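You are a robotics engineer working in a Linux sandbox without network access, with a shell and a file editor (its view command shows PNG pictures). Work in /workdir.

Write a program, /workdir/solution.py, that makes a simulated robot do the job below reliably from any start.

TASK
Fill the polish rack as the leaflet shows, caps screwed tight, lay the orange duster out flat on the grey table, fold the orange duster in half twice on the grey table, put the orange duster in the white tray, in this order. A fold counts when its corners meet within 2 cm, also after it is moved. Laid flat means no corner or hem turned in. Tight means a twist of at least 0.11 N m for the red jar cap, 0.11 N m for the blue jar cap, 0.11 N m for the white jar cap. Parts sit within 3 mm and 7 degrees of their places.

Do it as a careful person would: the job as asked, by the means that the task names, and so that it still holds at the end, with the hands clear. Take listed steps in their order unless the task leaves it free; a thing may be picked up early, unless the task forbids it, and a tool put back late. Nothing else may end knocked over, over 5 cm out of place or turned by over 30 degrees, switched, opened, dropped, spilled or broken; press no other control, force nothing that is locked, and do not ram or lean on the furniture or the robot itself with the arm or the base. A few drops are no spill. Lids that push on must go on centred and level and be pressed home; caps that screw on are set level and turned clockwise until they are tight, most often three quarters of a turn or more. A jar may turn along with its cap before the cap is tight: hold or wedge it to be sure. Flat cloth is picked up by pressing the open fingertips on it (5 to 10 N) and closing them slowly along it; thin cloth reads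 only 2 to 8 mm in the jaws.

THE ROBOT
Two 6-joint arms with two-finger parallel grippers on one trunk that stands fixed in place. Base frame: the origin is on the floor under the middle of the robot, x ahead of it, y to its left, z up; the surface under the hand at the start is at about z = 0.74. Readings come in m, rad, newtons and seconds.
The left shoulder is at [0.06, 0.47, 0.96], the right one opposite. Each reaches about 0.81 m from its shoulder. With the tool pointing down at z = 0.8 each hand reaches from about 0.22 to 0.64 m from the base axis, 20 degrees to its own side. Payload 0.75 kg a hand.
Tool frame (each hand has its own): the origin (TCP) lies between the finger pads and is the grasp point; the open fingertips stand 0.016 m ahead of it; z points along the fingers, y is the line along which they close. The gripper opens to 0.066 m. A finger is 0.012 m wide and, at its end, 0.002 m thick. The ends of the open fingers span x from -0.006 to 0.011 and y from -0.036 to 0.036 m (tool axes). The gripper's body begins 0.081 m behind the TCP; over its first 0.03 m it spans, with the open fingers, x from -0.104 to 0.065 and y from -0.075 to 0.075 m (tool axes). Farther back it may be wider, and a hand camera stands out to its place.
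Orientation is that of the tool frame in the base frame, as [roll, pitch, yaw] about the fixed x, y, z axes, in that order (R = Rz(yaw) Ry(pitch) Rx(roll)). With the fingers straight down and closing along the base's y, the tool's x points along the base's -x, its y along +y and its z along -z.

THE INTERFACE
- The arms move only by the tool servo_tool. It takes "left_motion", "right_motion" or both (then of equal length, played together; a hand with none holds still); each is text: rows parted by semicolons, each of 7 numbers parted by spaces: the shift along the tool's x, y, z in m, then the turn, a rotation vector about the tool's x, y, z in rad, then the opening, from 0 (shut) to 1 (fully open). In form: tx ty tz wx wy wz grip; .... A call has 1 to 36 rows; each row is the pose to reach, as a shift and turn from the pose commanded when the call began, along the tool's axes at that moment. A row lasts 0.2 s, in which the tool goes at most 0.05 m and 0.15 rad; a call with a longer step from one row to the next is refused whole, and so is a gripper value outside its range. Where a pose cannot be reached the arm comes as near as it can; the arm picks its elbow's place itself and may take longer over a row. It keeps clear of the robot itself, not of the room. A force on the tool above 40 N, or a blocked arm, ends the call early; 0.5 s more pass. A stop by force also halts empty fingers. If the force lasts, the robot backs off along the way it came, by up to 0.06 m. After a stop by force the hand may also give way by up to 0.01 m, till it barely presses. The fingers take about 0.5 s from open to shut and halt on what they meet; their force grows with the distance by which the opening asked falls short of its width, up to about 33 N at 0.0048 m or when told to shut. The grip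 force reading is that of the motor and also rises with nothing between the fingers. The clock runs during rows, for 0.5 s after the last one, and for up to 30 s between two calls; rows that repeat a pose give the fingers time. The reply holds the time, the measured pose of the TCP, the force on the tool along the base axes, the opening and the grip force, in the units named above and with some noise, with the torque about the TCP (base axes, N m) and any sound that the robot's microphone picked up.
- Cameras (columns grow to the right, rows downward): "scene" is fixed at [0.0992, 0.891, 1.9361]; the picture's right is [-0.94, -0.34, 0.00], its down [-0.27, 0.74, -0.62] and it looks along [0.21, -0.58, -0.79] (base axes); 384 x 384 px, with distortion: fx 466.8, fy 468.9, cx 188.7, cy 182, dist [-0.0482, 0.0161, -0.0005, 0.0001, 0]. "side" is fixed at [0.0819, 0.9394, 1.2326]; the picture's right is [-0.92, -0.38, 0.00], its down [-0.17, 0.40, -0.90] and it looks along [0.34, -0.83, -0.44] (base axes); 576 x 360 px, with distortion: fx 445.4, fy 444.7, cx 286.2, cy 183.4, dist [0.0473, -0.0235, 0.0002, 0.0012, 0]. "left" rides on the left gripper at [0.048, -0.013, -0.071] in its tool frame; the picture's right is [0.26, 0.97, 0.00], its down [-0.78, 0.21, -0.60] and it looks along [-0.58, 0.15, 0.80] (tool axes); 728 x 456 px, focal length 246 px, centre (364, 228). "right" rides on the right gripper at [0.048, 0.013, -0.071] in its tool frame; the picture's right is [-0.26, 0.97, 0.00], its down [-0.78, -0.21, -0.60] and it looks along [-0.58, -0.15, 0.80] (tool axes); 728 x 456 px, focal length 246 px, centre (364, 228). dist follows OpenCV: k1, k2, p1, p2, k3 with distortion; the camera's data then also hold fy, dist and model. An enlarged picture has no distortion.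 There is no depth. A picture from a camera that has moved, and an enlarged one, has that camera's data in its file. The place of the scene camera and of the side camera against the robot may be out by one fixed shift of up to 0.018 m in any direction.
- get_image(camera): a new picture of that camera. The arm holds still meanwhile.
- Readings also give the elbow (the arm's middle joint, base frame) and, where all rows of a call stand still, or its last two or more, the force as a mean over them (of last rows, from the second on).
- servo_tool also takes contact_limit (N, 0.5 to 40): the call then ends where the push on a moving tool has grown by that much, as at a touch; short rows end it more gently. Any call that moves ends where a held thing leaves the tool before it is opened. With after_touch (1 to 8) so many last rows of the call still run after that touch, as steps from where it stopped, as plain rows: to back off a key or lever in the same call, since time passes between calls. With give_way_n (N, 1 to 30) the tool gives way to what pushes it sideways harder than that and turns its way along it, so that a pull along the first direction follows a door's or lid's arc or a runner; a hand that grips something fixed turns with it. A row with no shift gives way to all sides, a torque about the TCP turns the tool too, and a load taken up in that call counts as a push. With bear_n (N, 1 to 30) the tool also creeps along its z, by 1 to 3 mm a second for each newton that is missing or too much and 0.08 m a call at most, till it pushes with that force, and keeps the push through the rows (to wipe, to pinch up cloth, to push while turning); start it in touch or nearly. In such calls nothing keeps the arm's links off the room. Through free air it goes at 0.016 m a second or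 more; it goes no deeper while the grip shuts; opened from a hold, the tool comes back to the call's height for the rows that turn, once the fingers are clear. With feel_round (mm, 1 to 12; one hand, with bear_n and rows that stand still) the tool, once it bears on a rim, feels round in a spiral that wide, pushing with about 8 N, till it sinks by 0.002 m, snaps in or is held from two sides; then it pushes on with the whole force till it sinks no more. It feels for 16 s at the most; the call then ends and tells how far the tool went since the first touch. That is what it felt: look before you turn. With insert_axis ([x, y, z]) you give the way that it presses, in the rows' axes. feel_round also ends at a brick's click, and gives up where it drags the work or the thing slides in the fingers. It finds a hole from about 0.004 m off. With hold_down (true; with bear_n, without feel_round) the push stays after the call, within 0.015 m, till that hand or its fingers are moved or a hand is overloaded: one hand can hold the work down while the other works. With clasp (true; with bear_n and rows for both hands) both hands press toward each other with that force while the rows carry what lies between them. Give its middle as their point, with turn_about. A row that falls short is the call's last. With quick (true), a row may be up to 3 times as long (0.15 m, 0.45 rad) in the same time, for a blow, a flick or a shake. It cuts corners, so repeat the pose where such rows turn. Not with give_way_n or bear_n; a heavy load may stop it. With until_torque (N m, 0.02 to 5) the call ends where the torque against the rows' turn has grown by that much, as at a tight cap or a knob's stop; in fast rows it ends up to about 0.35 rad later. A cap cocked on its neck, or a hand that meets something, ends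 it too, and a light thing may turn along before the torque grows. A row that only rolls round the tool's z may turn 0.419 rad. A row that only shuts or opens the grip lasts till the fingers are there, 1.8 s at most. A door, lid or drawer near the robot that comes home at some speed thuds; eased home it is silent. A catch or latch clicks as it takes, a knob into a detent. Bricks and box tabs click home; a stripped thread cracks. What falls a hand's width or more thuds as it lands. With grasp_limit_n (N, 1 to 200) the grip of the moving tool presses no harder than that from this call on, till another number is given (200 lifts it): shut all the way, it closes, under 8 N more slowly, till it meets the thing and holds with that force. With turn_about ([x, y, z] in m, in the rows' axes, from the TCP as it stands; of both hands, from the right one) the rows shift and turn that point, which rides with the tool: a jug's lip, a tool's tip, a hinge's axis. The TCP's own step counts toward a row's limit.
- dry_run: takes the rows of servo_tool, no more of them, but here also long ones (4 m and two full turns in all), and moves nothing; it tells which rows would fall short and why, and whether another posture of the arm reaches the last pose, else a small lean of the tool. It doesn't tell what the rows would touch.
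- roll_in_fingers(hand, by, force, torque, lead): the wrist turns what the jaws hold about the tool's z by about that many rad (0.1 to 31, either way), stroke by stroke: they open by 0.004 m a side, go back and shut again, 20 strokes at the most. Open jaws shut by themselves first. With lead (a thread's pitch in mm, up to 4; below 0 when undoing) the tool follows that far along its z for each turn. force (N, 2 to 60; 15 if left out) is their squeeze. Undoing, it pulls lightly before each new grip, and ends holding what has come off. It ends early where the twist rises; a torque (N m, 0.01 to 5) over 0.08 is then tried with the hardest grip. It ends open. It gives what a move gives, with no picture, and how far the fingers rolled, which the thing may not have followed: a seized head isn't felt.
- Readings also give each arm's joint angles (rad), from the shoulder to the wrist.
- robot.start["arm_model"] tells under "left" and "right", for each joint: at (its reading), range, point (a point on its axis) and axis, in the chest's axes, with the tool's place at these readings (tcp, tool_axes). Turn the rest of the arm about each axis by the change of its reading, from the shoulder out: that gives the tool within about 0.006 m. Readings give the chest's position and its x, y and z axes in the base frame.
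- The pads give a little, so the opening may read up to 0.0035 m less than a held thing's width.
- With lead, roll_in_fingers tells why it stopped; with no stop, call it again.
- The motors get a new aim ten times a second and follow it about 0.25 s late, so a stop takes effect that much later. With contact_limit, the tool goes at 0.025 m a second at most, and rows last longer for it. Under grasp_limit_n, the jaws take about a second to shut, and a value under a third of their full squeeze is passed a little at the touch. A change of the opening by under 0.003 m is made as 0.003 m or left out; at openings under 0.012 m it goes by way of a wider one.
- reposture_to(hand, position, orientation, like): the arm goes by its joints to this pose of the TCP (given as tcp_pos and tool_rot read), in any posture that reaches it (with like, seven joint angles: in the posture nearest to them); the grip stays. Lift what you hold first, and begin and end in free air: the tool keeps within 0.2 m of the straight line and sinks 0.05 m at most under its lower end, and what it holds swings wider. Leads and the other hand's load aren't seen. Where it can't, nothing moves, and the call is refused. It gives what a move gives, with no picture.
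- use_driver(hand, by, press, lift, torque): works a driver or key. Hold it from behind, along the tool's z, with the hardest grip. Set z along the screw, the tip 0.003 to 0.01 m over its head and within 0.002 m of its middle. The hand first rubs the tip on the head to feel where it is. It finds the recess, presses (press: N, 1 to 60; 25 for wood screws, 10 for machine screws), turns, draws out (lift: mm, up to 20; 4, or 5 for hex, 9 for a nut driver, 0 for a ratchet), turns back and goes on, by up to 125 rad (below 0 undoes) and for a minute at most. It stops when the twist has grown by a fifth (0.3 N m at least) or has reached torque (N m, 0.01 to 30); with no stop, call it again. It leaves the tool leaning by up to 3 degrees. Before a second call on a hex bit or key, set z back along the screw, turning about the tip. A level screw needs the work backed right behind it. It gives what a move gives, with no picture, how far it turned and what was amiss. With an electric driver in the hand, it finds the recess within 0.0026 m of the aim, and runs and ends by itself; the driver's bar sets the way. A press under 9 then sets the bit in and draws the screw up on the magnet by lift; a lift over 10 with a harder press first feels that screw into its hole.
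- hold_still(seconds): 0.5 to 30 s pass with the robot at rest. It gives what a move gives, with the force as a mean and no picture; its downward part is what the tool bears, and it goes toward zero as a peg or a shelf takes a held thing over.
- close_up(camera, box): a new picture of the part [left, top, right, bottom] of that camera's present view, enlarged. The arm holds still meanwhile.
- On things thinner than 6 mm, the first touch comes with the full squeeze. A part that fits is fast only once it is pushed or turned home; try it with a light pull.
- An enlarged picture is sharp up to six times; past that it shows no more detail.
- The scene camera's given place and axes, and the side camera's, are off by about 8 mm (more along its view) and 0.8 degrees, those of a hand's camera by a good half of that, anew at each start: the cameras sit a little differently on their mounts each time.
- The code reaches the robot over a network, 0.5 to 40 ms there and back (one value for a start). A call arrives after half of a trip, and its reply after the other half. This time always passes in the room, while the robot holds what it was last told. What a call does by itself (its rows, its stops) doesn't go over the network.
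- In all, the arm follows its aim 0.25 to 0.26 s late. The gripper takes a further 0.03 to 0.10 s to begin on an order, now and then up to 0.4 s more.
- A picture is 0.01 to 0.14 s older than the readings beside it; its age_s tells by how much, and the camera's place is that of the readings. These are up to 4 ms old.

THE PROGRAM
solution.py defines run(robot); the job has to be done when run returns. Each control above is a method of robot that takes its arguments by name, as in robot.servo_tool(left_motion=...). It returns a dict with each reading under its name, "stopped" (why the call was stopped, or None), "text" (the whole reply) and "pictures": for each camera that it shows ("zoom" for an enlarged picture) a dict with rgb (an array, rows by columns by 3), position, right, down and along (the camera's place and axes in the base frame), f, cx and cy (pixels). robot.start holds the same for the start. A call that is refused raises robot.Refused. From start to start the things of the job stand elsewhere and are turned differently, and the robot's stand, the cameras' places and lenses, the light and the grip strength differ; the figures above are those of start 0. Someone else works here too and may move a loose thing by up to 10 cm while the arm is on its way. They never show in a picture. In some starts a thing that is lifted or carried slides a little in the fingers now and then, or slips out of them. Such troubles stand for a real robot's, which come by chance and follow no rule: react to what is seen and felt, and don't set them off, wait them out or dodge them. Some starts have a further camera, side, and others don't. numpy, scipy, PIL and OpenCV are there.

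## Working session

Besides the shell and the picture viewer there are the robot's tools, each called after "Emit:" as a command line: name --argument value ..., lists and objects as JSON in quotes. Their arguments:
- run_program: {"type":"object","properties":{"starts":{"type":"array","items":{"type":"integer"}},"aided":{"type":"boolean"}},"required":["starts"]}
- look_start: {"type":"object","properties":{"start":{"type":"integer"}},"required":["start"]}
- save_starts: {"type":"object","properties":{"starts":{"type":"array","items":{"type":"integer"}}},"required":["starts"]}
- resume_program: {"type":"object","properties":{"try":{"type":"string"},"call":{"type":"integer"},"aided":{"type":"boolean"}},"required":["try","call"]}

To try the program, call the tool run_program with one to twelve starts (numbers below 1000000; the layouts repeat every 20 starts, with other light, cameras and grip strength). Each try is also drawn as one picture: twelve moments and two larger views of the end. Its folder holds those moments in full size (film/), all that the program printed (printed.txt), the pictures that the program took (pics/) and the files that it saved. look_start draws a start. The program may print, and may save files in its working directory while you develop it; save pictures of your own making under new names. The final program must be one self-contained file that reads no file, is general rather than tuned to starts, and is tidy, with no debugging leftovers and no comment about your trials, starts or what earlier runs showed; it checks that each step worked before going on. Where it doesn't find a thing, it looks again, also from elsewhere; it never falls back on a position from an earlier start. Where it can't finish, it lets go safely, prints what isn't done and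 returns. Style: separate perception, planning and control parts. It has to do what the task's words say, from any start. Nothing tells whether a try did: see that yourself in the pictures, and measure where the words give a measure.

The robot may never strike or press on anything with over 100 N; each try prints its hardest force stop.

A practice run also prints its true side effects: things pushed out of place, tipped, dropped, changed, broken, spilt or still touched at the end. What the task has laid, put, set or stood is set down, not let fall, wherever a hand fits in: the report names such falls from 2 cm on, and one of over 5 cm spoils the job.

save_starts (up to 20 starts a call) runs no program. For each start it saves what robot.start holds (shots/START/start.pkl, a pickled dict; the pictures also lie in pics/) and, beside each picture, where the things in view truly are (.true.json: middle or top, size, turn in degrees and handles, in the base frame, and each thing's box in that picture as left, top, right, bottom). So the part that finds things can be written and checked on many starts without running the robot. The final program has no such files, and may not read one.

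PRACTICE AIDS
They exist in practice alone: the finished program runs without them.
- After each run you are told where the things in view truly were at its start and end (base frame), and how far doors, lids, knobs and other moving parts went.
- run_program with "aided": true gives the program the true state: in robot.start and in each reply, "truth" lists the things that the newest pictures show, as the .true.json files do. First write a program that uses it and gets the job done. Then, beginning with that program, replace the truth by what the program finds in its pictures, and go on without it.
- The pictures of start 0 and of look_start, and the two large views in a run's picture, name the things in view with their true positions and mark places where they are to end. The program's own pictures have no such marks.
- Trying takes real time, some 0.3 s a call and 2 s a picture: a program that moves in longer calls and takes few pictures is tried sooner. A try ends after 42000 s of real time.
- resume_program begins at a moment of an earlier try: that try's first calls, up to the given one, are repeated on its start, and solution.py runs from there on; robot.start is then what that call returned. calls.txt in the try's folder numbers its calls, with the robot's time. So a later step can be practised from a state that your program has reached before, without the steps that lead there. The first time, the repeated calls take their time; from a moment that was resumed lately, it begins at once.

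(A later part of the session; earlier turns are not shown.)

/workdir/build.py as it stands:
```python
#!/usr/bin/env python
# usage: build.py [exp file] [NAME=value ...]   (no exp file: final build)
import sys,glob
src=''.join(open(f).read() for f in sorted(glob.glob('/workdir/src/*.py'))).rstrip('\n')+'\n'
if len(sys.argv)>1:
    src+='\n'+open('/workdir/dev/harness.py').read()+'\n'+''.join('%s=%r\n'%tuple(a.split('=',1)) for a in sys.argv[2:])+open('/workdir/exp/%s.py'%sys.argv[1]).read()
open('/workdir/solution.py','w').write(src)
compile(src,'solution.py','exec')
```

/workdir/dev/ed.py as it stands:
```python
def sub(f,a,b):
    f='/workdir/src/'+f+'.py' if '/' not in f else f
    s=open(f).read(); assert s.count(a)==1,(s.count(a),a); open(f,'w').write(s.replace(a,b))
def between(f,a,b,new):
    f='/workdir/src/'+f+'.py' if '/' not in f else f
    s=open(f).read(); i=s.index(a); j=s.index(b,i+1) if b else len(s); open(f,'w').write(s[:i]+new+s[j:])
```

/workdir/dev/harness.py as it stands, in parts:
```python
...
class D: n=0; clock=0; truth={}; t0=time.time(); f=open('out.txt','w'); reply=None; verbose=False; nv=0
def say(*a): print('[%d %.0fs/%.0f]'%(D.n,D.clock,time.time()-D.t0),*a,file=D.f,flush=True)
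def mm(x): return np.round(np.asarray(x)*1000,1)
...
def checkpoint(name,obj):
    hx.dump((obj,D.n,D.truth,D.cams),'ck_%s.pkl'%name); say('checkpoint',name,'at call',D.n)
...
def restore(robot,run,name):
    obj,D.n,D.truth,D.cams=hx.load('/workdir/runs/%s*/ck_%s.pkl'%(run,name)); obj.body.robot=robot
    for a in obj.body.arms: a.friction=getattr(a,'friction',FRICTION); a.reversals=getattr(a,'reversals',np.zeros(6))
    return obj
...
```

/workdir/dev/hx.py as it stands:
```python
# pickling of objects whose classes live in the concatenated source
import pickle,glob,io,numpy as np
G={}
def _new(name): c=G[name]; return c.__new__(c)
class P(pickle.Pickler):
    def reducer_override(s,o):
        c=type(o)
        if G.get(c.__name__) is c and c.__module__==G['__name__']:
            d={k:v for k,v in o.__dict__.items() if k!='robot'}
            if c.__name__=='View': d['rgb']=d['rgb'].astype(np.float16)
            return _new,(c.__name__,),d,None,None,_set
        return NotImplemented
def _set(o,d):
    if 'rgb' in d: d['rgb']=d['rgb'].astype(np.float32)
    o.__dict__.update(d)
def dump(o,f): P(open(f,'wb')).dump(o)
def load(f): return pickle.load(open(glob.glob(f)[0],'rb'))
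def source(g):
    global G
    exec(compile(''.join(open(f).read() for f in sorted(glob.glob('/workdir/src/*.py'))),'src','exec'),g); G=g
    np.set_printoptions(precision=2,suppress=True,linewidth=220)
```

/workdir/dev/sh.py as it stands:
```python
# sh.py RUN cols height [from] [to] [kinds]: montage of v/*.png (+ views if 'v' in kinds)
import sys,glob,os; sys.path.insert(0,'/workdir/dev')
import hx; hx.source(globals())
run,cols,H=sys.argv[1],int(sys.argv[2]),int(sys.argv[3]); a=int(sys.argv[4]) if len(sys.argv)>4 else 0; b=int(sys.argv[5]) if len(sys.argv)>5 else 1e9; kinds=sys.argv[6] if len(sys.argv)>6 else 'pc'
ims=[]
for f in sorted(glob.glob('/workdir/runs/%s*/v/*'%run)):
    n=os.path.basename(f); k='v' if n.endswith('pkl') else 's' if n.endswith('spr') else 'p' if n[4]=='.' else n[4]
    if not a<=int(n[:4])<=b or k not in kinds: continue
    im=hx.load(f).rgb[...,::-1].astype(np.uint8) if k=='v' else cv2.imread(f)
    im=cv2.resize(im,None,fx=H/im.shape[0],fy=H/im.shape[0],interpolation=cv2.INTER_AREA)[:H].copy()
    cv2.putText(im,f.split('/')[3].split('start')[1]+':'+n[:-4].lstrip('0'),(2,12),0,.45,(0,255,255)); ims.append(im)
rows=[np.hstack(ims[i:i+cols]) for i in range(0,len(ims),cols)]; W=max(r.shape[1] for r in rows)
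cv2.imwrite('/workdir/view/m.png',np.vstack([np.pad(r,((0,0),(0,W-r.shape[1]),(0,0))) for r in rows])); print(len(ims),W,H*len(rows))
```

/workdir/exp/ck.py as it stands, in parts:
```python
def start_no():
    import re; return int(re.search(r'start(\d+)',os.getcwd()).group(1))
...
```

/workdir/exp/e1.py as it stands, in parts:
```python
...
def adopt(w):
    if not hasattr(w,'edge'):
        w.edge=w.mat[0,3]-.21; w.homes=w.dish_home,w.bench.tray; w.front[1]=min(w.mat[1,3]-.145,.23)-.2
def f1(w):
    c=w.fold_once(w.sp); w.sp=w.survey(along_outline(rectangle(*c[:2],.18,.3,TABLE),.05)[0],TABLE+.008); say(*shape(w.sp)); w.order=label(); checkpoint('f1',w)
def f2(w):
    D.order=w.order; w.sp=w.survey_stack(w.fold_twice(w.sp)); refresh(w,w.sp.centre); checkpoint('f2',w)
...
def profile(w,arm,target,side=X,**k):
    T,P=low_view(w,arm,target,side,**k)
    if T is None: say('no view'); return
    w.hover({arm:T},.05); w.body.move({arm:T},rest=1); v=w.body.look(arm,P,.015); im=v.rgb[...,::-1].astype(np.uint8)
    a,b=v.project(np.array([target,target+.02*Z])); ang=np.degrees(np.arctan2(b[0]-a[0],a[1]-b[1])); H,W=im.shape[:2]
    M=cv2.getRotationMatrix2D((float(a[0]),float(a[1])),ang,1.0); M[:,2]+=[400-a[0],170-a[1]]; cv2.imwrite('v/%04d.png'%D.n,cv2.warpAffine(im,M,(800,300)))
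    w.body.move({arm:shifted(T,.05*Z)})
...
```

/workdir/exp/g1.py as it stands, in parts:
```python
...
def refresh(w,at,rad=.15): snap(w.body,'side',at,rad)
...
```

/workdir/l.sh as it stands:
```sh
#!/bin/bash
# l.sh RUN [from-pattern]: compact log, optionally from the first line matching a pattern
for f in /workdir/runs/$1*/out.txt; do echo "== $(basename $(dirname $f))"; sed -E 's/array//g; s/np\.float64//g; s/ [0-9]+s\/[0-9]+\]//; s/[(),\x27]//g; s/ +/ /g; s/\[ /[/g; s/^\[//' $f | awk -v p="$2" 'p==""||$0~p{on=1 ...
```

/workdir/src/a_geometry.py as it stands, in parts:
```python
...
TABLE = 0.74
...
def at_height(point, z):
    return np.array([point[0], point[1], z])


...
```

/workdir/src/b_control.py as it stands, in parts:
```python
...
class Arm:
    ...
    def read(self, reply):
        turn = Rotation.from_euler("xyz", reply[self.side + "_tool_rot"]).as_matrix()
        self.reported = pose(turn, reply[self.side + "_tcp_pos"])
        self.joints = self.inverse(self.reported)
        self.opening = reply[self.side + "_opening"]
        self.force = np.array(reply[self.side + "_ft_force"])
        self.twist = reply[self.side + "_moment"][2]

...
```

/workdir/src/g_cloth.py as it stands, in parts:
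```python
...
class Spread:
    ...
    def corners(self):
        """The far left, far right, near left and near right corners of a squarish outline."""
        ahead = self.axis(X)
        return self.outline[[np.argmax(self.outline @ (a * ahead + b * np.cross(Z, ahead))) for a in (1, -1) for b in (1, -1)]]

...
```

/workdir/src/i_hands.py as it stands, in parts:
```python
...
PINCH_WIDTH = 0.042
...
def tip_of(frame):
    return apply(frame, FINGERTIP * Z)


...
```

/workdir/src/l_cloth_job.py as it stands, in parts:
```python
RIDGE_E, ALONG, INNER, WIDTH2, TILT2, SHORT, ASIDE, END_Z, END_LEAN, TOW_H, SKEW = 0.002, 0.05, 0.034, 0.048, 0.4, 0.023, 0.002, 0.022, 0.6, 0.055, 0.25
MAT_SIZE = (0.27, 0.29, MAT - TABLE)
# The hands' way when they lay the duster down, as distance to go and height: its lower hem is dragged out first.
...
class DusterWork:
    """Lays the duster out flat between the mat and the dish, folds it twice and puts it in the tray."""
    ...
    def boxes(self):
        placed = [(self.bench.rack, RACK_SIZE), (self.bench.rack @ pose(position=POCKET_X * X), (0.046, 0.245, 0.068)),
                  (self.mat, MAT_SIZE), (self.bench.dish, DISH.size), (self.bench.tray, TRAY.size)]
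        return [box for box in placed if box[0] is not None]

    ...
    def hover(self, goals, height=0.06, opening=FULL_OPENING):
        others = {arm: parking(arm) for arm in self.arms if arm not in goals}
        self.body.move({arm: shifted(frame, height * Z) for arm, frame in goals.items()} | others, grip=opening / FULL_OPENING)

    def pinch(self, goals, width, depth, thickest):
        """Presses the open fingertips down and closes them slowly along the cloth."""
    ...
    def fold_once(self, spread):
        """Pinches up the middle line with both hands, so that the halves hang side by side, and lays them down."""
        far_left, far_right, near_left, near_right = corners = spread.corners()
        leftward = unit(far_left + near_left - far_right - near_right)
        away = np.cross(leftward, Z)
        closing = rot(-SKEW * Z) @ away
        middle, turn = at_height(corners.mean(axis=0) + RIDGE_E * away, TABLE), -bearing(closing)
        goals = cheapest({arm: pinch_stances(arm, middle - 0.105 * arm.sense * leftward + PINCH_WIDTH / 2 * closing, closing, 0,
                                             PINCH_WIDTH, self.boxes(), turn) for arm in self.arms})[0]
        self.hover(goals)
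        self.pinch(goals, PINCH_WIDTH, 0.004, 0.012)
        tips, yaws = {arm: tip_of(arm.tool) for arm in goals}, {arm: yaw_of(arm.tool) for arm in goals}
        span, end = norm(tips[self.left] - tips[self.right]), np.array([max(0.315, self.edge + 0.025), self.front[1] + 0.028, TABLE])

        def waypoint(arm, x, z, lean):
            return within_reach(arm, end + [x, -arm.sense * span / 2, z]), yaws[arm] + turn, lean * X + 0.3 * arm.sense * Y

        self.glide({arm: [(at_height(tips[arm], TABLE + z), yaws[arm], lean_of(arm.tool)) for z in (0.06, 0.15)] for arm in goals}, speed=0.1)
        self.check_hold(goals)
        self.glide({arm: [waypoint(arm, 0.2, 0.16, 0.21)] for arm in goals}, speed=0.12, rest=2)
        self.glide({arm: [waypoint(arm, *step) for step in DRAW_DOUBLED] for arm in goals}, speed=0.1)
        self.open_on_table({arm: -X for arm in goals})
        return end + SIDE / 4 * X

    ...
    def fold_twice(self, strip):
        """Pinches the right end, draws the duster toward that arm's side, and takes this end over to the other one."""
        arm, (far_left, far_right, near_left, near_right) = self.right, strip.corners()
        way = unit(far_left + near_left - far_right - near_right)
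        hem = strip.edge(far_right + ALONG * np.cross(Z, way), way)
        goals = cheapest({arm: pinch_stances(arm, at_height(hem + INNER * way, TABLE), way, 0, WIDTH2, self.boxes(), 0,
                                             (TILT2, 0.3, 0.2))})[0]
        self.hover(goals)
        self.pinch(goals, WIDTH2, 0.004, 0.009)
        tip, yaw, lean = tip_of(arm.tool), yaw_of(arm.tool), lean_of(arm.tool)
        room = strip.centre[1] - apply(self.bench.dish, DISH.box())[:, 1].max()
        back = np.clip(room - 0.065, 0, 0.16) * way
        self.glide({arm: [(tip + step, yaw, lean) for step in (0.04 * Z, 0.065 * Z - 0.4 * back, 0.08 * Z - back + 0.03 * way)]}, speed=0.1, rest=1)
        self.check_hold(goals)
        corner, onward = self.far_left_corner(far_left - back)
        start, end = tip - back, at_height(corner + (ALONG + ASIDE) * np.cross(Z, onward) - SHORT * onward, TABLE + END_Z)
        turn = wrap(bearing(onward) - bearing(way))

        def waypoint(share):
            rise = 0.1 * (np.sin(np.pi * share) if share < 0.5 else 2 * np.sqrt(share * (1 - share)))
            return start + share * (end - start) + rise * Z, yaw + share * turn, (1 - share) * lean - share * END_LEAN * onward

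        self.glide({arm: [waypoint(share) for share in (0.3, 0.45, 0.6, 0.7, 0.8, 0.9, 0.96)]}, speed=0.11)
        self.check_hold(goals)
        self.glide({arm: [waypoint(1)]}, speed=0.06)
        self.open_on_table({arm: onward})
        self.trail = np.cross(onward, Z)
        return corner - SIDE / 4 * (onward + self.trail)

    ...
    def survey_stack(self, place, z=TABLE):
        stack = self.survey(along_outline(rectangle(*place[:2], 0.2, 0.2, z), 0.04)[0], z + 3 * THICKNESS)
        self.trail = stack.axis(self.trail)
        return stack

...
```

```bash
cd /workdir && ./l.sh 087; ./l.sh 088
```

```text
== 087_start432
168 pinch [y-106 l17>-106 3.4 y74 l12>74 7.5]
171 end [y-90 l28>-37 19 3.4 y91 l19>63 17 3.7]
173 fold_once FOLD1 top-bottom LR [[5 9 3] [4 6 15]]
181 survey 
181 spans [134 132 272 268 305 298] a0.505
181 checkpoint f1 at call 181
186 pinch [y1 l23>91 6.1]
190 far_left_corner [-43 68] 116.3
192 end [y26 l31>-61 20 2.7]
199 survey 
199 OFFS stack out [-46 -24 -169] side [27 11 105] z [3 5 8 0] MAX 199 199 top 0.776
199 survey_stack spans [115 166 203 132 183 244] a0.333 miss [17 -25] trail 35.6
200 checkpoint f2 at call 200
216 slide tray [623.1 -447.4] y-9 > [621.8 -426. ] y-6 = [622.8 -425.2] y-6
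226 survey 
226 OFFS stack out [-47 -23 -167] side [28 11 106] z [3 5 6 0] MAX 198 198 top 0.776
226 survey_stack spans [197 131 168 115 242 182] a0.334 miss [-2 4] trail 83.1
232 pinch [y-7 l40>83 7.1]
234 end [y-5 l41>77 35 6.5]
245 survey 
245 OFFS stack out [-50 -25 -151] side [16 -8 90] z [5 9 10 6] MAX 176 176 top 0.779
245 survey_stack spans [189 122 169 131 231 194] a0.336 miss [-8 10] trail 83.1
245 tray [622.3 -427.4] y-6 inside -5
246 checkpoint f3 at call 246
262 slide tray [622.4 -426.6] y-6 > [626.3 -447.1] y-9 = [626.2 -445.6] y-9
267 slide dish [378.5 -426.9] y-3 > [379.3 -426. ] y-3 = [378.5 -426.9] y-3
== 088_start435
132 pinch [y-107 l12>-107 8.4 y73 l17>73 4.0]
133 call servo_tool {} stopped in row 4 left hand: the held thing left the tool; the commanded pose is now the measured one []
133 fold_once Setback the left hand has no good hold of the duster
133 EXC Setbackthe left hand has no good hold of the duster [main 2216 f1 26 fold_once 2037 glide 1868 check_hold 1899]
```

```bash
cd /workdir && python dev/sh.py 087 4 300; ls runs/087*/v
```

```text
7 1565 600
0175.pkl
0178.pkl
0181.pkl
0189.pkl
0193.png
0197.pkl
0199.pkl
0199c.png
0200.png
0202.pkl
0204.pkl
0214.pkl
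0216.pkl
0224.pkl
0226.pkl
0226c.png
0235.png
0239.pkl
0241.pkl
0243.pkl
0245.pkl
0245c.png
0246.png
0248.pkl
0250.pkl
0260.pkl
0262.pkl
0265.pkl
0267.pkl
```

View /workdir/view/m.png

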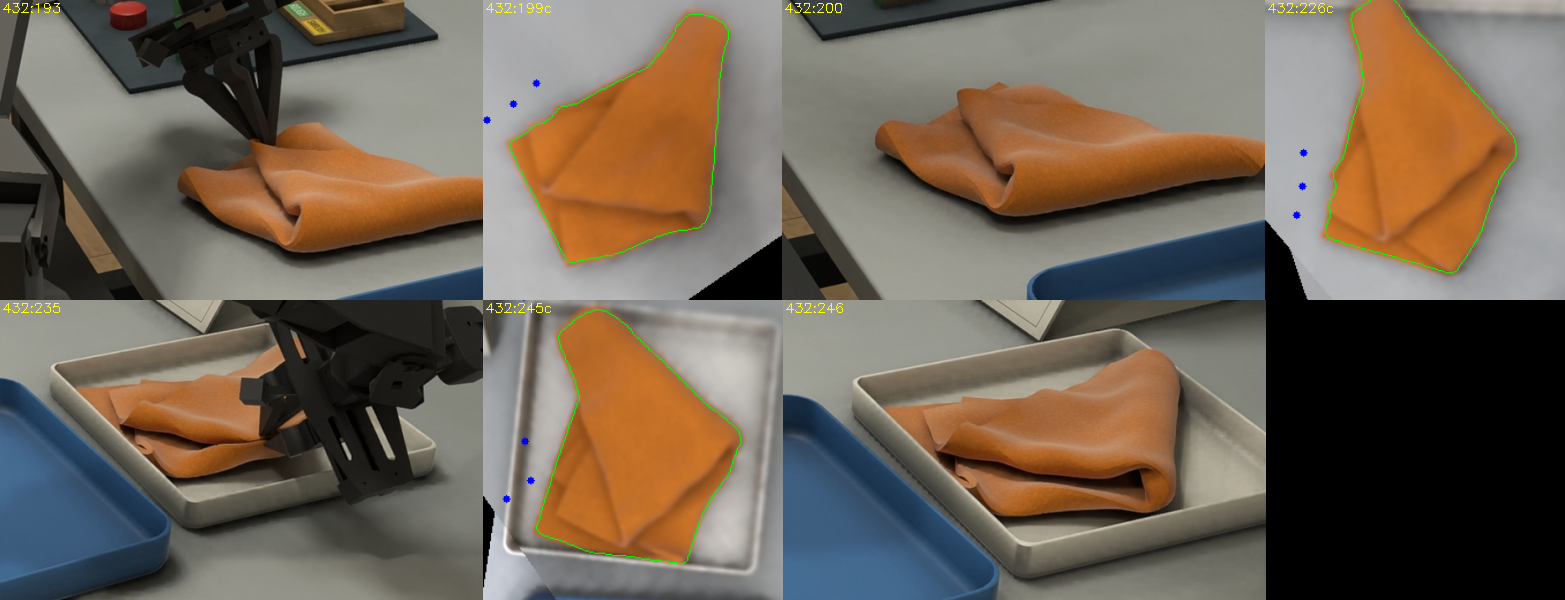

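```bash
cd /workdir && python - <<'E'
exec(open('dev/ed.py').read())
sub('src/l_cloth_job.py','self.pinch(goals, WIDTH2, 0.004, 0.009)','self.pinch(goals, WIDTH2, DEPTH2, 0.013)')
sub('src/l_cloth_job.py','TOW_H, SKEW = ','TOW_H, SKEW, DEPTH2 = ')
sub('src/l_cloth_job.py','0.055, 0.25\n','0.055, 0.25, 0.004\n')
E
cat > exp/d12.py <<'E'
exec(open('/workdir/exp/e1.py').read())
_p=DusterWork.pinch
def _pp(w,G,*a):
    _p(w,G,*a)
    if len(G)==1: t=tip_of(w.right.tool); refresh(w,t+.01*Z,.07); say('force',w.right.force,'z',I(t[2]-TABLE))
DusterWork.pinch=_pp
_flc=DusterWork.far_left_corner
def _f(w,e):
    t=tip_of(w.right.tool); refresh(w,t-.02*Z,.1); C=C4()[D.order]; say('lifted',mm(w.right.opening),'B',I(C[3]-t),'T',I(C[2]-t),'a',I(C[1]-C[0])); return _flc(w,e)
DusterWork.far_left_corner=_f
def main(robot):
    w=restore(robot,{431:'086',432:'087'}[start_no()]+'_start%d'%start_no(),'f1'); f2(w)
E
./build.py d12 P=INNER=.042,WIDTH2=.056,TILT2=.3
```

```text
(no output)
```

Emit:
resume_program --try "087_start432" --call 181 --aided true

```text
start 432: the program ran to its end; ended at 502 s after 21 calls; force stops 0; side effects: none; picture: runs/089_start432/film.png
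truly, at the start (base frame, m): coarse compound jar middle [0.435, 0.298, 0.773], turned -90.0 degrees; fine compound jar middle [0.435, 0.236, 0.773], turned -90.0 degrees; finish compound jar middle [0.308, 0.334, 0.77], turned 165.0 degrees; rough sanding block middle [0.4, 0.143, 0.774], turned -90.0 degrees; smooth sanding block middle [0.317, 0.408, 0.768], turned -57.0 degrees; red jar cap middle [0.365, 0.236, 0.753], turned 90.0 degrees; blue jar cap middle [0.379, 0.411, 0.751], turned -79.0 degrees; white jar cap middle [0.365, 0.298, 0.753], turned 90.0 degrees; orange duster middle [0.384, -0.404, 0.764], its own corners [[0.398, -0.385, 0.747], [0.457, -0.465, 0.75], [0.434, -0.369, 0.789], [0.293, -0.292, 0.782]], 31% lying open; grey table top [0.598, -0.055, 0.74], turned -90.0 degrees; linen tray top [0.657, -0.419, 0.744], turned -97.0 degrees; hard rubber board middle [0.46, 0.255, 0.743], turned -90.0 degrees; beech polish rack middle [0.53, 0.255, 0.759], turned -90.0 degrees
truly, at the end (base frame, m): coarse compound jar middle [0.435, 0.298, 0.773], turned -90.0 degrees; fine compound jar middle [0.435, 0.236, 0.773], turned -90.0 degrees; finish compound jar middle [0.308, 0.334, 0.77], turned 165.0 degrees; rough sanding block middle [0.4, 0.143, 0.774], turned -90.0 degrees; smooth sanding block middle [0.317, 0.408, 0.768], turned -57.0 degrees; red jar cap middle [0.365, 0.236, 0.753], turned 90.0 degrees; blue jar cap middle [0.379, 0.411, 0.751], turned -79.0 degrees; white jar cap middle [0.365, 0.298, 0.753], turned 90.0 degrees; orange duster middle [0.404, -0.128, 0.752], its own corners [[0.412, -0.015, 0.746], [0.444, -0.058, 0.748], [0.424, -0.037, 0.75], [0.531, -0.173, 0.743]], 36% lying open; grey table top [0.598, -0.055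, 0.74], turned -90.0 degrees; linen tray top [0.657, -0.419, 0.744], turned -97.0 degrees; blue dish middle [0.411, -0.412, 0.755], turned -91.0 degrees; hard rubber board middle [0.46, 0.255, 0.743], turned -90.0 degrees; beech polish rack middle [0.53, 0.255, 0.759], turned -90.0 degrees
```

```bash
cd /workdir && ./l.sh 089; python dev/sh.py 089 5 300
```

```text
== 089_start432
186 pinch [y1 l17>91 7.5]
187 force [-0.9 -1.3 7.8] z 7
189 lifted 2.7 B [134 66 -85] T [76 20 0] a [31 -43 2]
192 far_left_corner [-41 69] 115.9
194 end [y26 l30>-61 22 2.4]
201 survey 
201 OFFS stack out [-45 -23 -167] side [28 10 106] z [3 5 7 0] MAX 198 198 top 0.772
201 survey_stack spans [115 171 200 133 186 244] a0.333 miss [17 -25] trail 35.0
202 checkpoint f2 at call 202
5 2231 300
```

View /workdir/view/m.png

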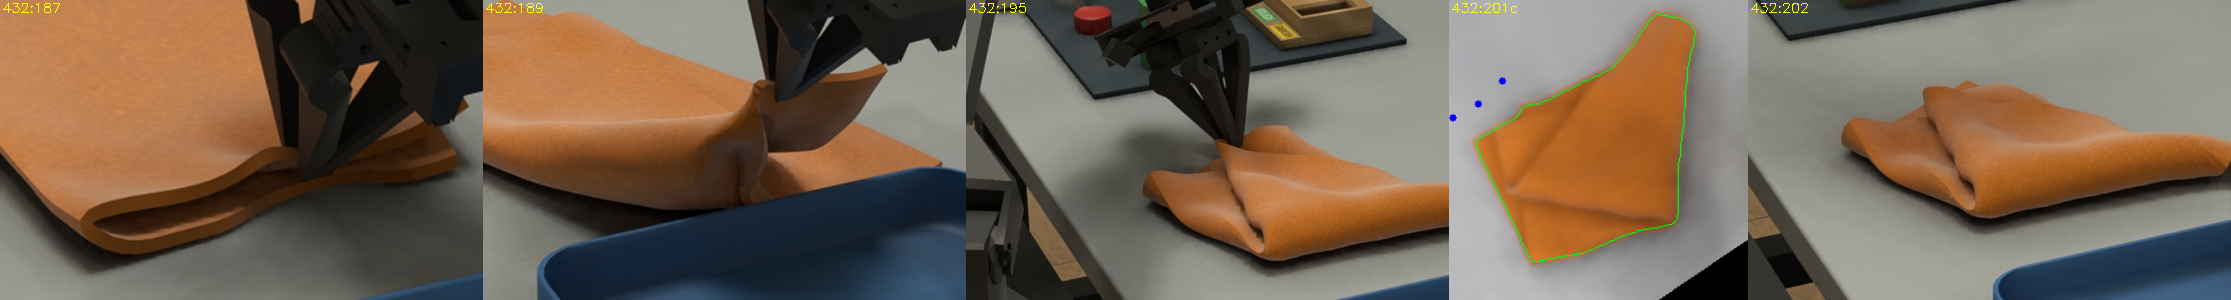

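```bash
cd /workdir && ./build.py d12 P=INNER=.042,WIDTH2=.052,TILT2=.12,DEPTH2=.005
```

```text
(no output)
```

Emit:
resume_program --try "087_start432" --call 181 --aided true

```text
start 432: the program ran to its end; ended at 498 s after 21 calls; force stops 0; side effects: none; picture: runs/090_start432/film.png
truly, at the start (base frame, m): coarse compound jar middle [0.435, 0.298, 0.773], turned -90.0 degrees; fine compound jar middle [0.435, 0.236, 0.773], turned -90.0 degrees; finish compound jar middle [0.308, 0.334, 0.77], turned 165.0 degrees; rough sanding block middle [0.4, 0.143, 0.774], turned -90.0 degrees; smooth sanding block middle [0.317, 0.408, 0.768], turned -57.0 degrees; red jar cap middle [0.365, 0.236, 0.753], turned 90.0 degrees; blue jar cap middle [0.379, 0.411, 0.751], turned -79.0 degrees; white jar cap middle [0.365, 0.298, 0.753], turned 90.0 degrees; orange duster middle [0.384, -0.404, 0.764], its own corners [[0.398, -0.385, 0.747], [0.457, -0.465, 0.75], [0.434, -0.369, 0.789], [0.293, -0.292, 0.782]], 31% lying open; grey table top [0.598, -0.055, 0.74], turned -90.0 degrees; linen tray top [0.657, -0.419, 0.744], turned -97.0 degrees; hard rubber board middle [0.46, 0.255, 0.743], turned -90.0 degrees; beech polish rack middle [0.53, 0.255, 0.759], turned -90.0 degrees
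truly, at the end (base frame, m): coarse compound jar middle [0.435, 0.298, 0.773], turned -90.0 degrees; fine compound jar middle [0.435, 0.236, 0.773], turned -90.0 degrees; finish compound jar middle [0.308, 0.334, 0.77], turned 165.0 degrees; rough sanding block middle [0.4, 0.143, 0.774], turned -90.0 degrees; smooth sanding block middle [0.317, 0.408, 0.768], turned -57.0 degrees; red jar cap middle [0.365, 0.236, 0.753], turned 90.0 degrees; blue jar cap middle [0.379, 0.411, 0.751], turned -79.0 degrees; white jar cap middle [0.365, 0.298, 0.753], turned 90.0 degrees; orange duster middle [0.401, -0.151, 0.751], its own corners [[0.458, -0.102, 0.743], [0.462, -0.095, 0.747], [0.462, -0.062, 0.743], [0.463, -0.083, 0.758]], 29% lying open; grey table top [0.598, -0.055, 0.74], turned -90.0 degrees; linen tray top [0.657, -0.419, 0.744], turned -97.0 degrees; blue dish middle [0.411, -0.412, 0.755], turned -91.0 degrees; hard rubber board middle [0.46, 0.255, 0.743], turned -90.0 degrees; beech polish rack middle [0.53, 0.255, 0.759], turned -90.0 degrees; polish leaflet middle [0.825, -0.055, 0.873], turned -90.0 degrees
```

```bash
cd /workdir && ./l.sh 090; python dev/sh.py 090 5 300
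```

```text
== 090_start432
186 pinch [y1 l7>91 10.9]
187 force [-2.7 -3. 13.1] z 6
189 lifted 7.8 B [61 -8 4] T [70 -5 17] a [4 6 4]
192 far_left_corner [4 -11] 91.3
194 end [y1 l30>-80 22 7.5]
201 survey 
201 OFFS stack out [7 40 19] side [4 6 6] z [0 4 0 15] MAX 40 40 top 0.766
201 survey_stack spans [127 130 154 138 193 196] a0.276 miss [0 14] trail -0.0
202 checkpoint f2 at call 202
5 2232 300
```

View /workdir/view/m.png

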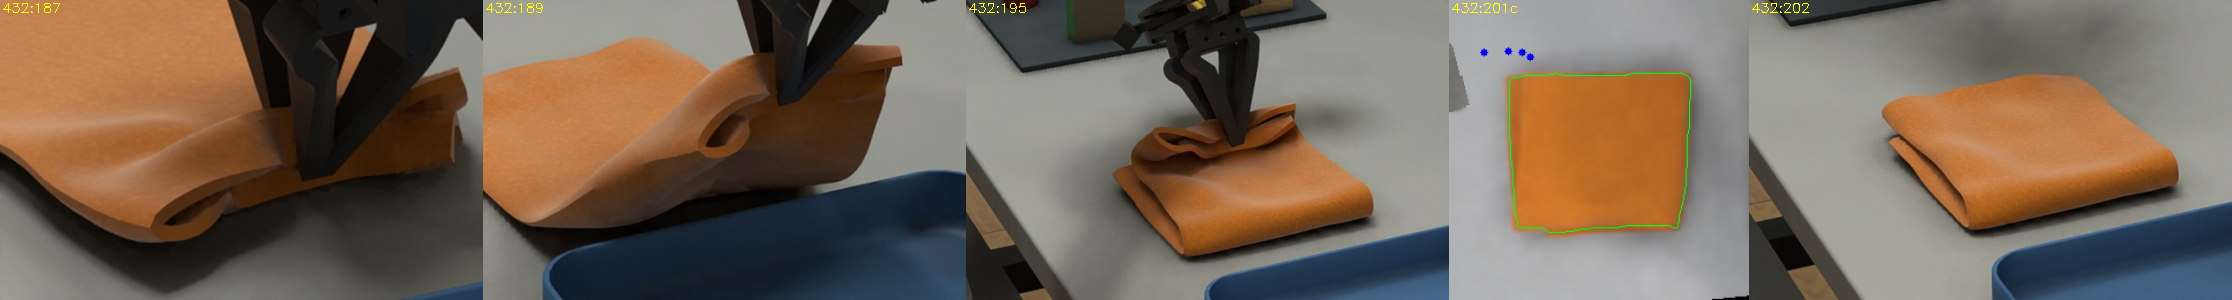

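```bash
cd /workdir && cat > exp/d12.py <<'E'
exec(open('/workdir/exp/e1.py').read())
D.pics=0
_flc=DusterWork.far_left_corner
def _f(w,e):
    t=tip_of(w.right.tool); refresh(w,t-.02*Z,.1); C=C4()[D.order]; say('lifted',mm(w.right.opening),'B',I(C[3]-t),'T',I(C[2]-t),'a',I(C[1]-C[0])); return _flc(w,e)
DusterWork.far_left_corner=_f
def main(robot):
    w=restore(robot,{431:'086',432:'087'}[start_no()]+'_start%d'%start_no(),'f1'); D.order=w.order; w.sp=w.survey_stack(w.fold_twice(w.sp))
    FL,FR,NL,NR=w.sp.corners(); profile(w,w.right,at_height((FL+FR)/2,TABLE+.008),X-Y)
E
./build.py d12 P=INNER=.042,WIDTH2=.052,TILT2=.12,DEPTH2=.005,SHORT=.048
```

```text
(no output)
```

Emit:
resume_program --try "087_start432" --call 181 --aided true

```text
start 432: the program ran to its end; ended at 508 s after 23 calls; force stops 0; side effects: none; picture: runs/091_start432/film.png
truly, at the start (base frame, m): coarse compound jar middle [0.435, 0.298, 0.773], turned -90.0 degrees; fine compound jar middle [0.435, 0.236, 0.773], turned -90.0 degrees; finish compound jar middle [0.308, 0.334, 0.77], turned 165.0 degrees; rough sanding block middle [0.4, 0.143, 0.774], turned -90.0 degrees; smooth sanding block middle [0.317, 0.408, 0.768], turned -57.0 degrees; red jar cap middle [0.365, 0.236, 0.753], turned 90.0 degrees; blue jar cap middle [0.379, 0.411, 0.751], turned -79.0 degrees; white jar cap middle [0.365, 0.298, 0.753], turned 90.0 degrees; orange duster middle [0.384, -0.404, 0.764], its own corners [[0.398, -0.385, 0.747], [0.457, -0.465, 0.75], [0.434, -0.369, 0.789], [0.293, -0.292, 0.782]], 31% lying open; grey table top [0.598, -0.055, 0.74], turned -90.0 degrees; linen tray top [0.657, -0.419, 0.744], turned -97.0 degrees; hard rubber board middle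 [0.46, 0.255, 0.743], turned -90.0 degrees; beech polish rack middle [0.53, 0.255, 0.759], turned -90.0 degrees
truly, at the end (base frame, m): coarse compound jar middle [0.435, 0.298, 0.773], turned -90.0 degrees; fine compound jar middle [0.435, 0.236, 0.773], turned -90.0 degrees; finish compound jar middle [0.308, 0.334, 0.77], turned 165.0 degrees; rough sanding block middle [0.4, 0.143, 0.774], turned -90.0 degrees; smooth sanding block middle [0.317, 0.408, 0.768], turned -57.0 degrees; red jar cap middle [0.365, 0.236, 0.753], turned 90.0 degrees; blue jar cap middle [0.379, 0.411, 0.751], turned -79.0 degrees; white jar cap middle [0.365, 0.298, 0.753], turned 90.0 degrees; orange duster middle [0.401, -0.161, 0.753], its own corners [[0.457, -0.101, 0.743], [0.461, -0.094, 0.747], [0.463, -0.085, 0.754], [0.463, -0.104, 0.76]], 28% lying open; grey table top [0.598, -0.055, 0.74], turned -90.0 degrees; linen tray top [0.657, -0.419, 0.744], turned -97.0 degrees; blue dish middle [0.411, -0.412, 0.755], turned -91.0 degrees; white tray middle [0.657, -0.419, 0.752], turned -97.0 degrees; polish leaflet middle [0.825, -0.055, 0.873], turned -90.0 degrees
```

```bash
cd /workdir && ./build.py d12 P=INNER=.034,WIDTH2=.042,TILT2=.1,DEPTH2=.005,SHORT=.04
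```

```text
(no output)
```

Emit:
resume_program --try "087_start432" --call 181 --aided true

```text
start 432: the program ran to its end; ended at 506 s after 23 calls; force stops 0; side effects: none; picture: runs/092_start432/film.png
truly, at the start (base frame, m): coarse compound jar middle [0.435, 0.298, 0.773], turned -90.0 degrees; fine compound jar middle [0.435, 0.236, 0.773], turned -90.0 degrees; finish compound jar middle [0.308, 0.334, 0.77], turned 165.0 degrees; rough sanding block middle [0.4, 0.143, 0.774], turned -90.0 degrees; smooth sanding block middle [0.317, 0.408, 0.768], turned -57.0 degrees; red jar cap middle [0.365, 0.236, 0.753], turned 90.0 degrees; blue jar cap middle [0.379, 0.411, 0.751], turned -79.0 degrees; white jar cap middle [0.365, 0.298, 0.753], turned 90.0 degrees; orange duster middle [0.384, -0.404, 0.764], its own corners [[0.398, -0.385, 0.747], [0.457, -0.465, 0.75], [0.434, -0.369, 0.789], [0.293, -0.292, 0.782]], 31% lying open; grey table top [0.598, -0.055, 0.74], turned -90.0 degrees; linen tray top [0.657, -0.419, 0.744], turned -97.0 degrees; hard rubber board middle [0.46, 0.255, 0.743], turned -90.0 degrees; beech polish rack middle [0.53, 0.255, 0.759], turned -90.0 degrees
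truly, at the end (base frame, m): coarse compound jar middle [0.435, 0.298, 0.773], turned -90.0 degrees; fine compound jar middle [0.435, 0.236, 0.773], turned -90.0 degrees; finish compound jar middle [0.308, 0.334, 0.77], turned 165.0 degrees; rough sanding block middle [0.4, 0.143, 0.774], turned -90.0 degrees; smooth sanding block middle [0.317, 0.408, 0.768], turned -57.0 degrees; red jar cap middle [0.365, 0.236, 0.753], turned 90.0 degrees; blue jar cap middle [0.379, 0.411, 0.751], turned -79.0 degrees; white jar cap middle [0.365, 0.298, 0.753], turned 90.0 degrees; orange duster middle [0.413, -0.176, 0.752], its own corners [[0.459, -0.094, 0.743], [0.464, -0.085, 0.746], [0.46, -0.082, 0.756], [0.488, -0.271, 0.777]], 32% lying open; grey table top [0.598, -0.055, 0.74], turned -90.0 degrees; linen tray top [0.657, -0.419, 0.744], turned -97.0 degrees; blue dish middle [0.411, -0.412, 0.755], turned -91.0 degrees; white tray middle [0.657, -0.419, 0.752], turned -97.0 degrees; polish leaflet middle [0.825, -0.055, 0.873], turned -90.0 degrees
```

```bash
cd /workdir && ./l.sh '09[12]'; python dev/sh.py '09[12]' 3 300
```

```text
== 091_start432
186 pinch [y1 l7>91 10.5]
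188 lifted 8.2 B [63 -6 7] T [70 -4 19] a [4 7 4]
191 far_left_corner [2 -10] 92.3
193 end [y2 l34>-88 23 7.8]
199 survey 
199 OFFS stack out [7 16 -3] side [4 7 6] z [0 4 11 17] MAX 20 19 top 0.773
199 survey_stack spans [134 134 144 119 186 189] a0.259 miss [1 2] trail 1.5
== 092_start432
186 pinch [y1 l6>91 7.5]
188 lifted 6.8 B [65 7 8] T [72 3 14] a [4 8 3]
191 far_left_corner [5 -2] 93.1
193 end [y2 l30>-87 24 3.7]
199 survey 
199 OFFS stack out [10 12 -172] side [4 0 50] z [0 3 13 34] MAX 192 191 top 0.789
199 survey_stack spans [132 153 195 133 188 239] a0.308 miss [4 -20] trail 4.3
6 1583 600
```

View /workdir/view/m.png

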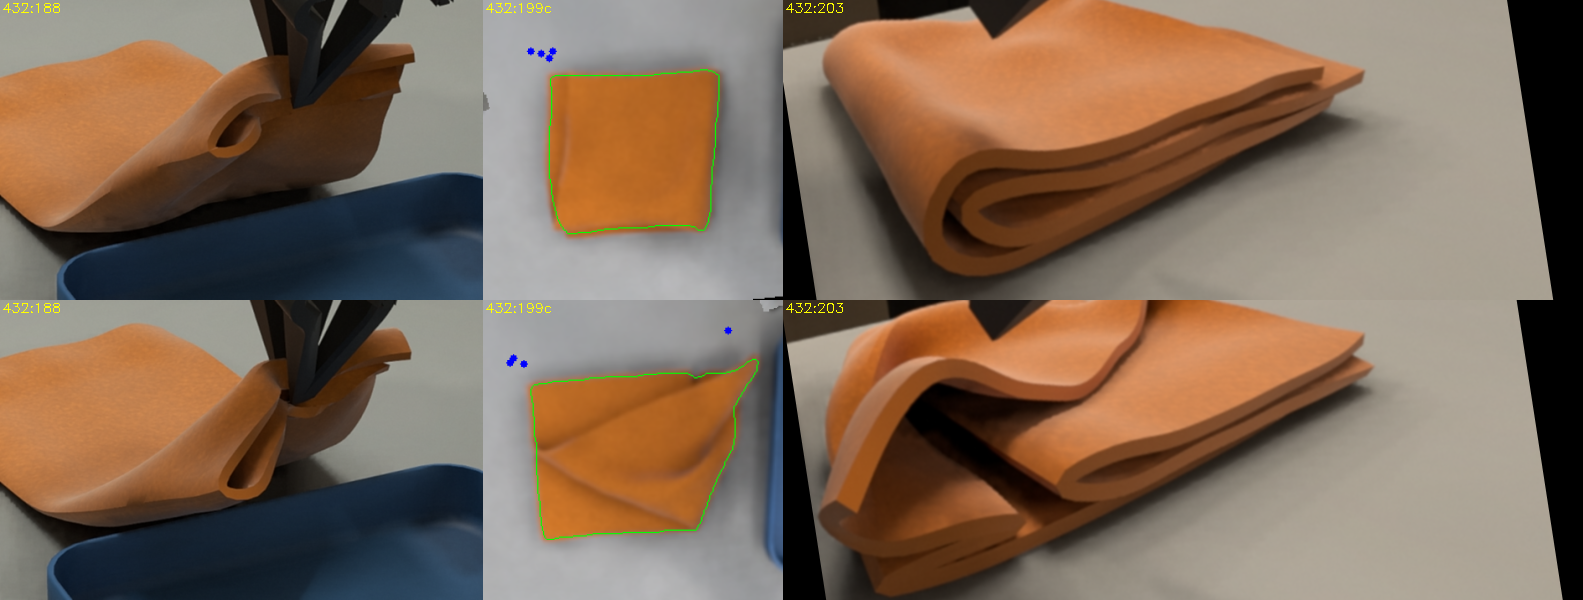

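```bash
cd /workdir && python - <<'E'
exec(open('dev/ed.py').read())
sub('src/l_cloth_job.py','0.002, 0.05, 0.034, 0.048, 0.4, 0.023, 0.002, 0.022, 0.6, 0.055, 0.25, 0.004','0.002, 0.05, 0.042, 0.052, 0.12, 0.048, 0.002, 0.022, 0.6, 0.055, 0.25, 0.005, 0.042, 0.004')
sub('src/l_cloth_job.py','SKEW, DEPTH2 = ','SKEW, DEPTH2, WIDTH1, DEPTH1 = ')
sub('src/l_cloth_job.py','''PINCH_WIDTH / 2 * closing, closing, 0,
                                             PINCH_WIDTH, self.boxes(), turn) for arm in self.arms})[0]
        self.hover(goals)
        self.pinch(goals, PINCH_WIDTH, 0.004, 0.012)''','''WIDTH1 / 2 * closing, closing, 0,
                                             WIDTH1, self.boxes(), turn) for arm in self.arms})[0]
        self.hover(goals)
        self.pinch(goals, WIDTH1, DEPTH1, 0.012)''')
E
cat exp/d9.py | head -30
cat > exp/d13.py <<'E'
exec(open('/workdir/exp/d12.py').read())
_p=DusterWork.pinch
def _pp(w,G,*a):
    _p(w,G,*a)
    if len(G)==2: refresh(w,sum(tip_of(x.tool) for x in G)/2,.15); say([(x.force[2],I(tip_of(x.tool)[2]-TABLE)) for x in G])
DusterWork.pinch=_pp
def main(robot):
    w=restore(robot,'047_start%d'%start_no(),'flat'); adopt(w); f1(w); D.order=w.order; w.sp=w.survey_stack(w.fold_twice(w.sp)); checkpoint('f2',w)
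    FL,FR,NL,NR=w.sp.corners(); profile(w,w.right,at_height((FL+FR)/2,TABLE+.008),X-Y)
E
./build.py d13 P=SKEW=.42,WIDTH1=.05,DEPTH1=.005,INNER=.044,WIDTH2=.054
```

```text
GA,GD,GW,GT,GZ,PY,PZ,RUN,N=.011,.008,.028,.7,-.004,.016,.002,71,2
exec(open('/workdir/exp/e1.py').read())
def main(robot):
    w=restore(robot,'%03d_start431'%RUN,'f2'); D.order=w.order; arm=w.left; C=C4()[w.order]; FL,FR,NL,NR=w.sp.corners()
    off=at_height(FL-[C[:,0].max()-.003,C[:,1].max()-.001,0],0); out=-unit((FR+NR-FL-NL)*[1,1,0]); near=np.cross(Z,out)
    for k in range(int(N)):
        c=to_mine(w,C4()[w.order][3]); say('corner',I(c),I(FL)); tip=c+GA*near-GD*out+GZ*Z; G=at_tip(*tipped(arm,tip,out,-GT,.2,w.boxes())); ax=G[:3,2]; w.hover({arm:shifted(G,-.03*ax)},.03,GW)
        w.body.move({arm:shifted(G,-.022*ax)},speed=.06,rest=1); w.body.line_up(arm,FINGERTIP*Z,tip,ax,.0012); w.body.creep(arm,FINGERTIP*Z,tip,ax,[.008,0,0]); refresh(w,tip,.08)
        w.body.set_grip([arm],0,3,grasp_limit_n=FULL_FORCE); say('open',mm(arm.opening),describe(arm.tool),I(tip_of(arm.tool)-tip)); refresh(w,tip,.08); offs('gripped')
        w.body.move({arm:shifted(arm.tool,PY*out+PZ*Z)},speed=.03,rest=2); refresh(w,tip,.08); offs('pulled %s'%I(tip_of(arm.tool)-tip))
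        w.body.set_grip([arm],.02); w.body.move({arm:shifted(arm.tool,-.03*ax+.01*out)},speed=.05); w.body.move({arm:shifted(arm.tool,.05*Z)})
        w.body.move({arm:parking(arm)}); profile(w,w.right,at_height((FL+FR)/2,TABLE+.008),X-Y); refresh(w,tip,.08); offs('after')
```

Emit:
resume_program --try "047_start432" --call 161 --aided true

```text
start 432: the program ran to its end; ended at 430 s after 9 calls; force stops 0; side effects: duster is still touched; picture: runs/093_start432/film.png
truly, at the start (base frame, m): coarse compound jar middle [0.435, 0.298, 0.773], turned -90.0 degrees; fine compound jar middle [0.435, 0.236, 0.773], turned -90.0 degrees; finish compound jar middle [0.308, 0.334, 0.77], turned 165.0 degrees; rough sanding block middle [0.4, 0.143, 0.774], turned -90.0 degrees; smooth sanding block middle [0.317, 0.408, 0.768], turned -57.0 degrees; red jar cap middle [0.365, 0.236, 0.753], turned 90.0 degrees; blue jar cap middle [0.379, 0.411, 0.751], turned -79.0 degrees; white jar cap middle [0.365, 0.298, 0.753], turned 90.0 degrees; orange duster middle [0.384, -0.404, 0.764], its own corners [[0.398, -0.385, 0.747], [0.457, -0.465, 0.75], [0.434, -0.369, 0.789], [0.293, -0.292, 0.782]], 31% lying open; grey table top [0.598, -0.055, 0.74], turned -90.0 degrees; linen tray top [0.657, -0.419, 0.744], turned -97.0 degrees; hard rubber board middle [0.46, 0.255, 0.743], turned -90.0 degrees; beech polish rack middle [0.53, 0.255, 0.759], turned -90.0 degrees
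truly, at the end (base frame, m): coarse compound jar middle [0.435, 0.298, 0.773], turned -90.0 degrees; fine compound jar middle [0.435, 0.236, 0.773], turned -90.0 degrees; finish compound jar middle [0.308, 0.334, 0.77], turned 165.0 degrees; rough sanding block middle [0.4, 0.143, 0.774], turned -90.0 degrees; smooth sanding block middle [0.317, 0.408, 0.768], turned -57.0 degrees; red jar cap middle [0.365, 0.236, 0.753], turned 90.0 degrees; blue jar cap middle [0.379, 0.411, 0.751], turned -79.0 degrees; white jar cap middle [0.365, 0.298, 0.753], turned 90.0 degrees; orange duster middle [0.422, -0.11, 0.749], its own corners [[0.298, 0.017, 0.743], [0.544, 0.028, 0.743], [0.528, -0.247, 0.75], [0.316, -0.249, 0.743]], 87% lying open; grey table top [0.598, -0.055, 0.74], turned -90.0 degrees; linen tray top [0.657, -0.419, 0.744], turned -97.0 degrees; blue dish middle [0.411, -0.412, 0.755], turned -91.0 degrees; hard rubber board middle [0.46, 0.255, 0.743], turned -90.0 degrees; beech polish rack middle [0.53, 0.255, 0.759], turned -90.0 degrees; white tray middle [0.657, -0.419, 0.752], turned -97.0 degrees; polish leaflet middle [0.825, -0.055, 0.873], turned -90.0 degrees
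```

```bash
cd /workdir && ./l.sh 093; python dev/sh.py 093 4 300
```

```text
== 093_start432
168 pinch [y-116 l17>-116 6.8 y64 l17>64 7.8]
169 [9.8 4 16.7 6]
170 call servo_tool {} stopped in row 4 left hand: the held thing left the tool; the commanded pose is now the measured one []
170 fold_once Setback the left hand has no good hold of the duster
170 EXC Setbackthe left hand has no good hold of the duster [main 2222 f1 26 fold_once 2037 glide 1868 check_hold 1899]
1 483 300
```

View /workdir/view/m.png

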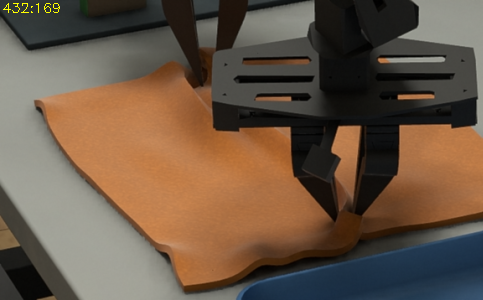

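```bash
cd /workdir && for r in 053 054 055 056 057 058 059 06 07 086; do ./l.sh $r 2>/dev/null | grep -E "^==|pinch \[y.* y|hold \[l .* r |end \[y.* y|FOLD1" | cut -c1-150; done | awk '/^==/{h=$0;next}{if(h)print h;h="";print}' | head -70
```

```text
== 053_start431
162 end [y-90 l29>-25 [321 90 756] 4.7 y90 l19>65 [322 -115 757] 3.9]
168 FOLD1 [[8 -1 2] [7 1 12]]
== 054_start435
138 end [y-90 l27>-38 [313 41 754] 5.0 y90 l19>67 [315 -162 757] 3.7]
144 FOLD1 [[5 -2 5] [5 -3 16]]
== 071_start431
156 pinch [y-96 l12>-96 3.9 y84 l17>84 3.9]
161 end [y-91 l25>-29 16 3.9 y90 l19>65 20 3.9]
163 fold_once FOLD1 top-bottom LR [[6 -3 2] [5 0 12]]
== 077_start431
156 pinch [y-96 l12>-96 3.9 y84 l17>84 3.9]
160 end [y-90 l49>-34 25 3.9 y90 l32>14 47 3.9]
162 fold_once FOLD1 top-bottom LR [[-11 -3 0] [10 -12 17]]
== 078_start431
158 pinch [y-96 l12>-96 3.9 y84 l17>84 3.9]
162 end [y-90 l45>-37 22 3.5 y91 l32>14 46 3.9]
164 fold_once FOLD1 top-bottom LR [[9 1 2] [50 -42 39]]
== 086_start431
156 pinch [y-110 l12>-110 2.7 y70 l17>70 3.9]
161 end [y-91 l25>-30 15 2.3 y89 l19>66 14 3.5]
163 fold_once FOLD1 top-bottom LR [[-1 7 6] [3 5 12]]
```

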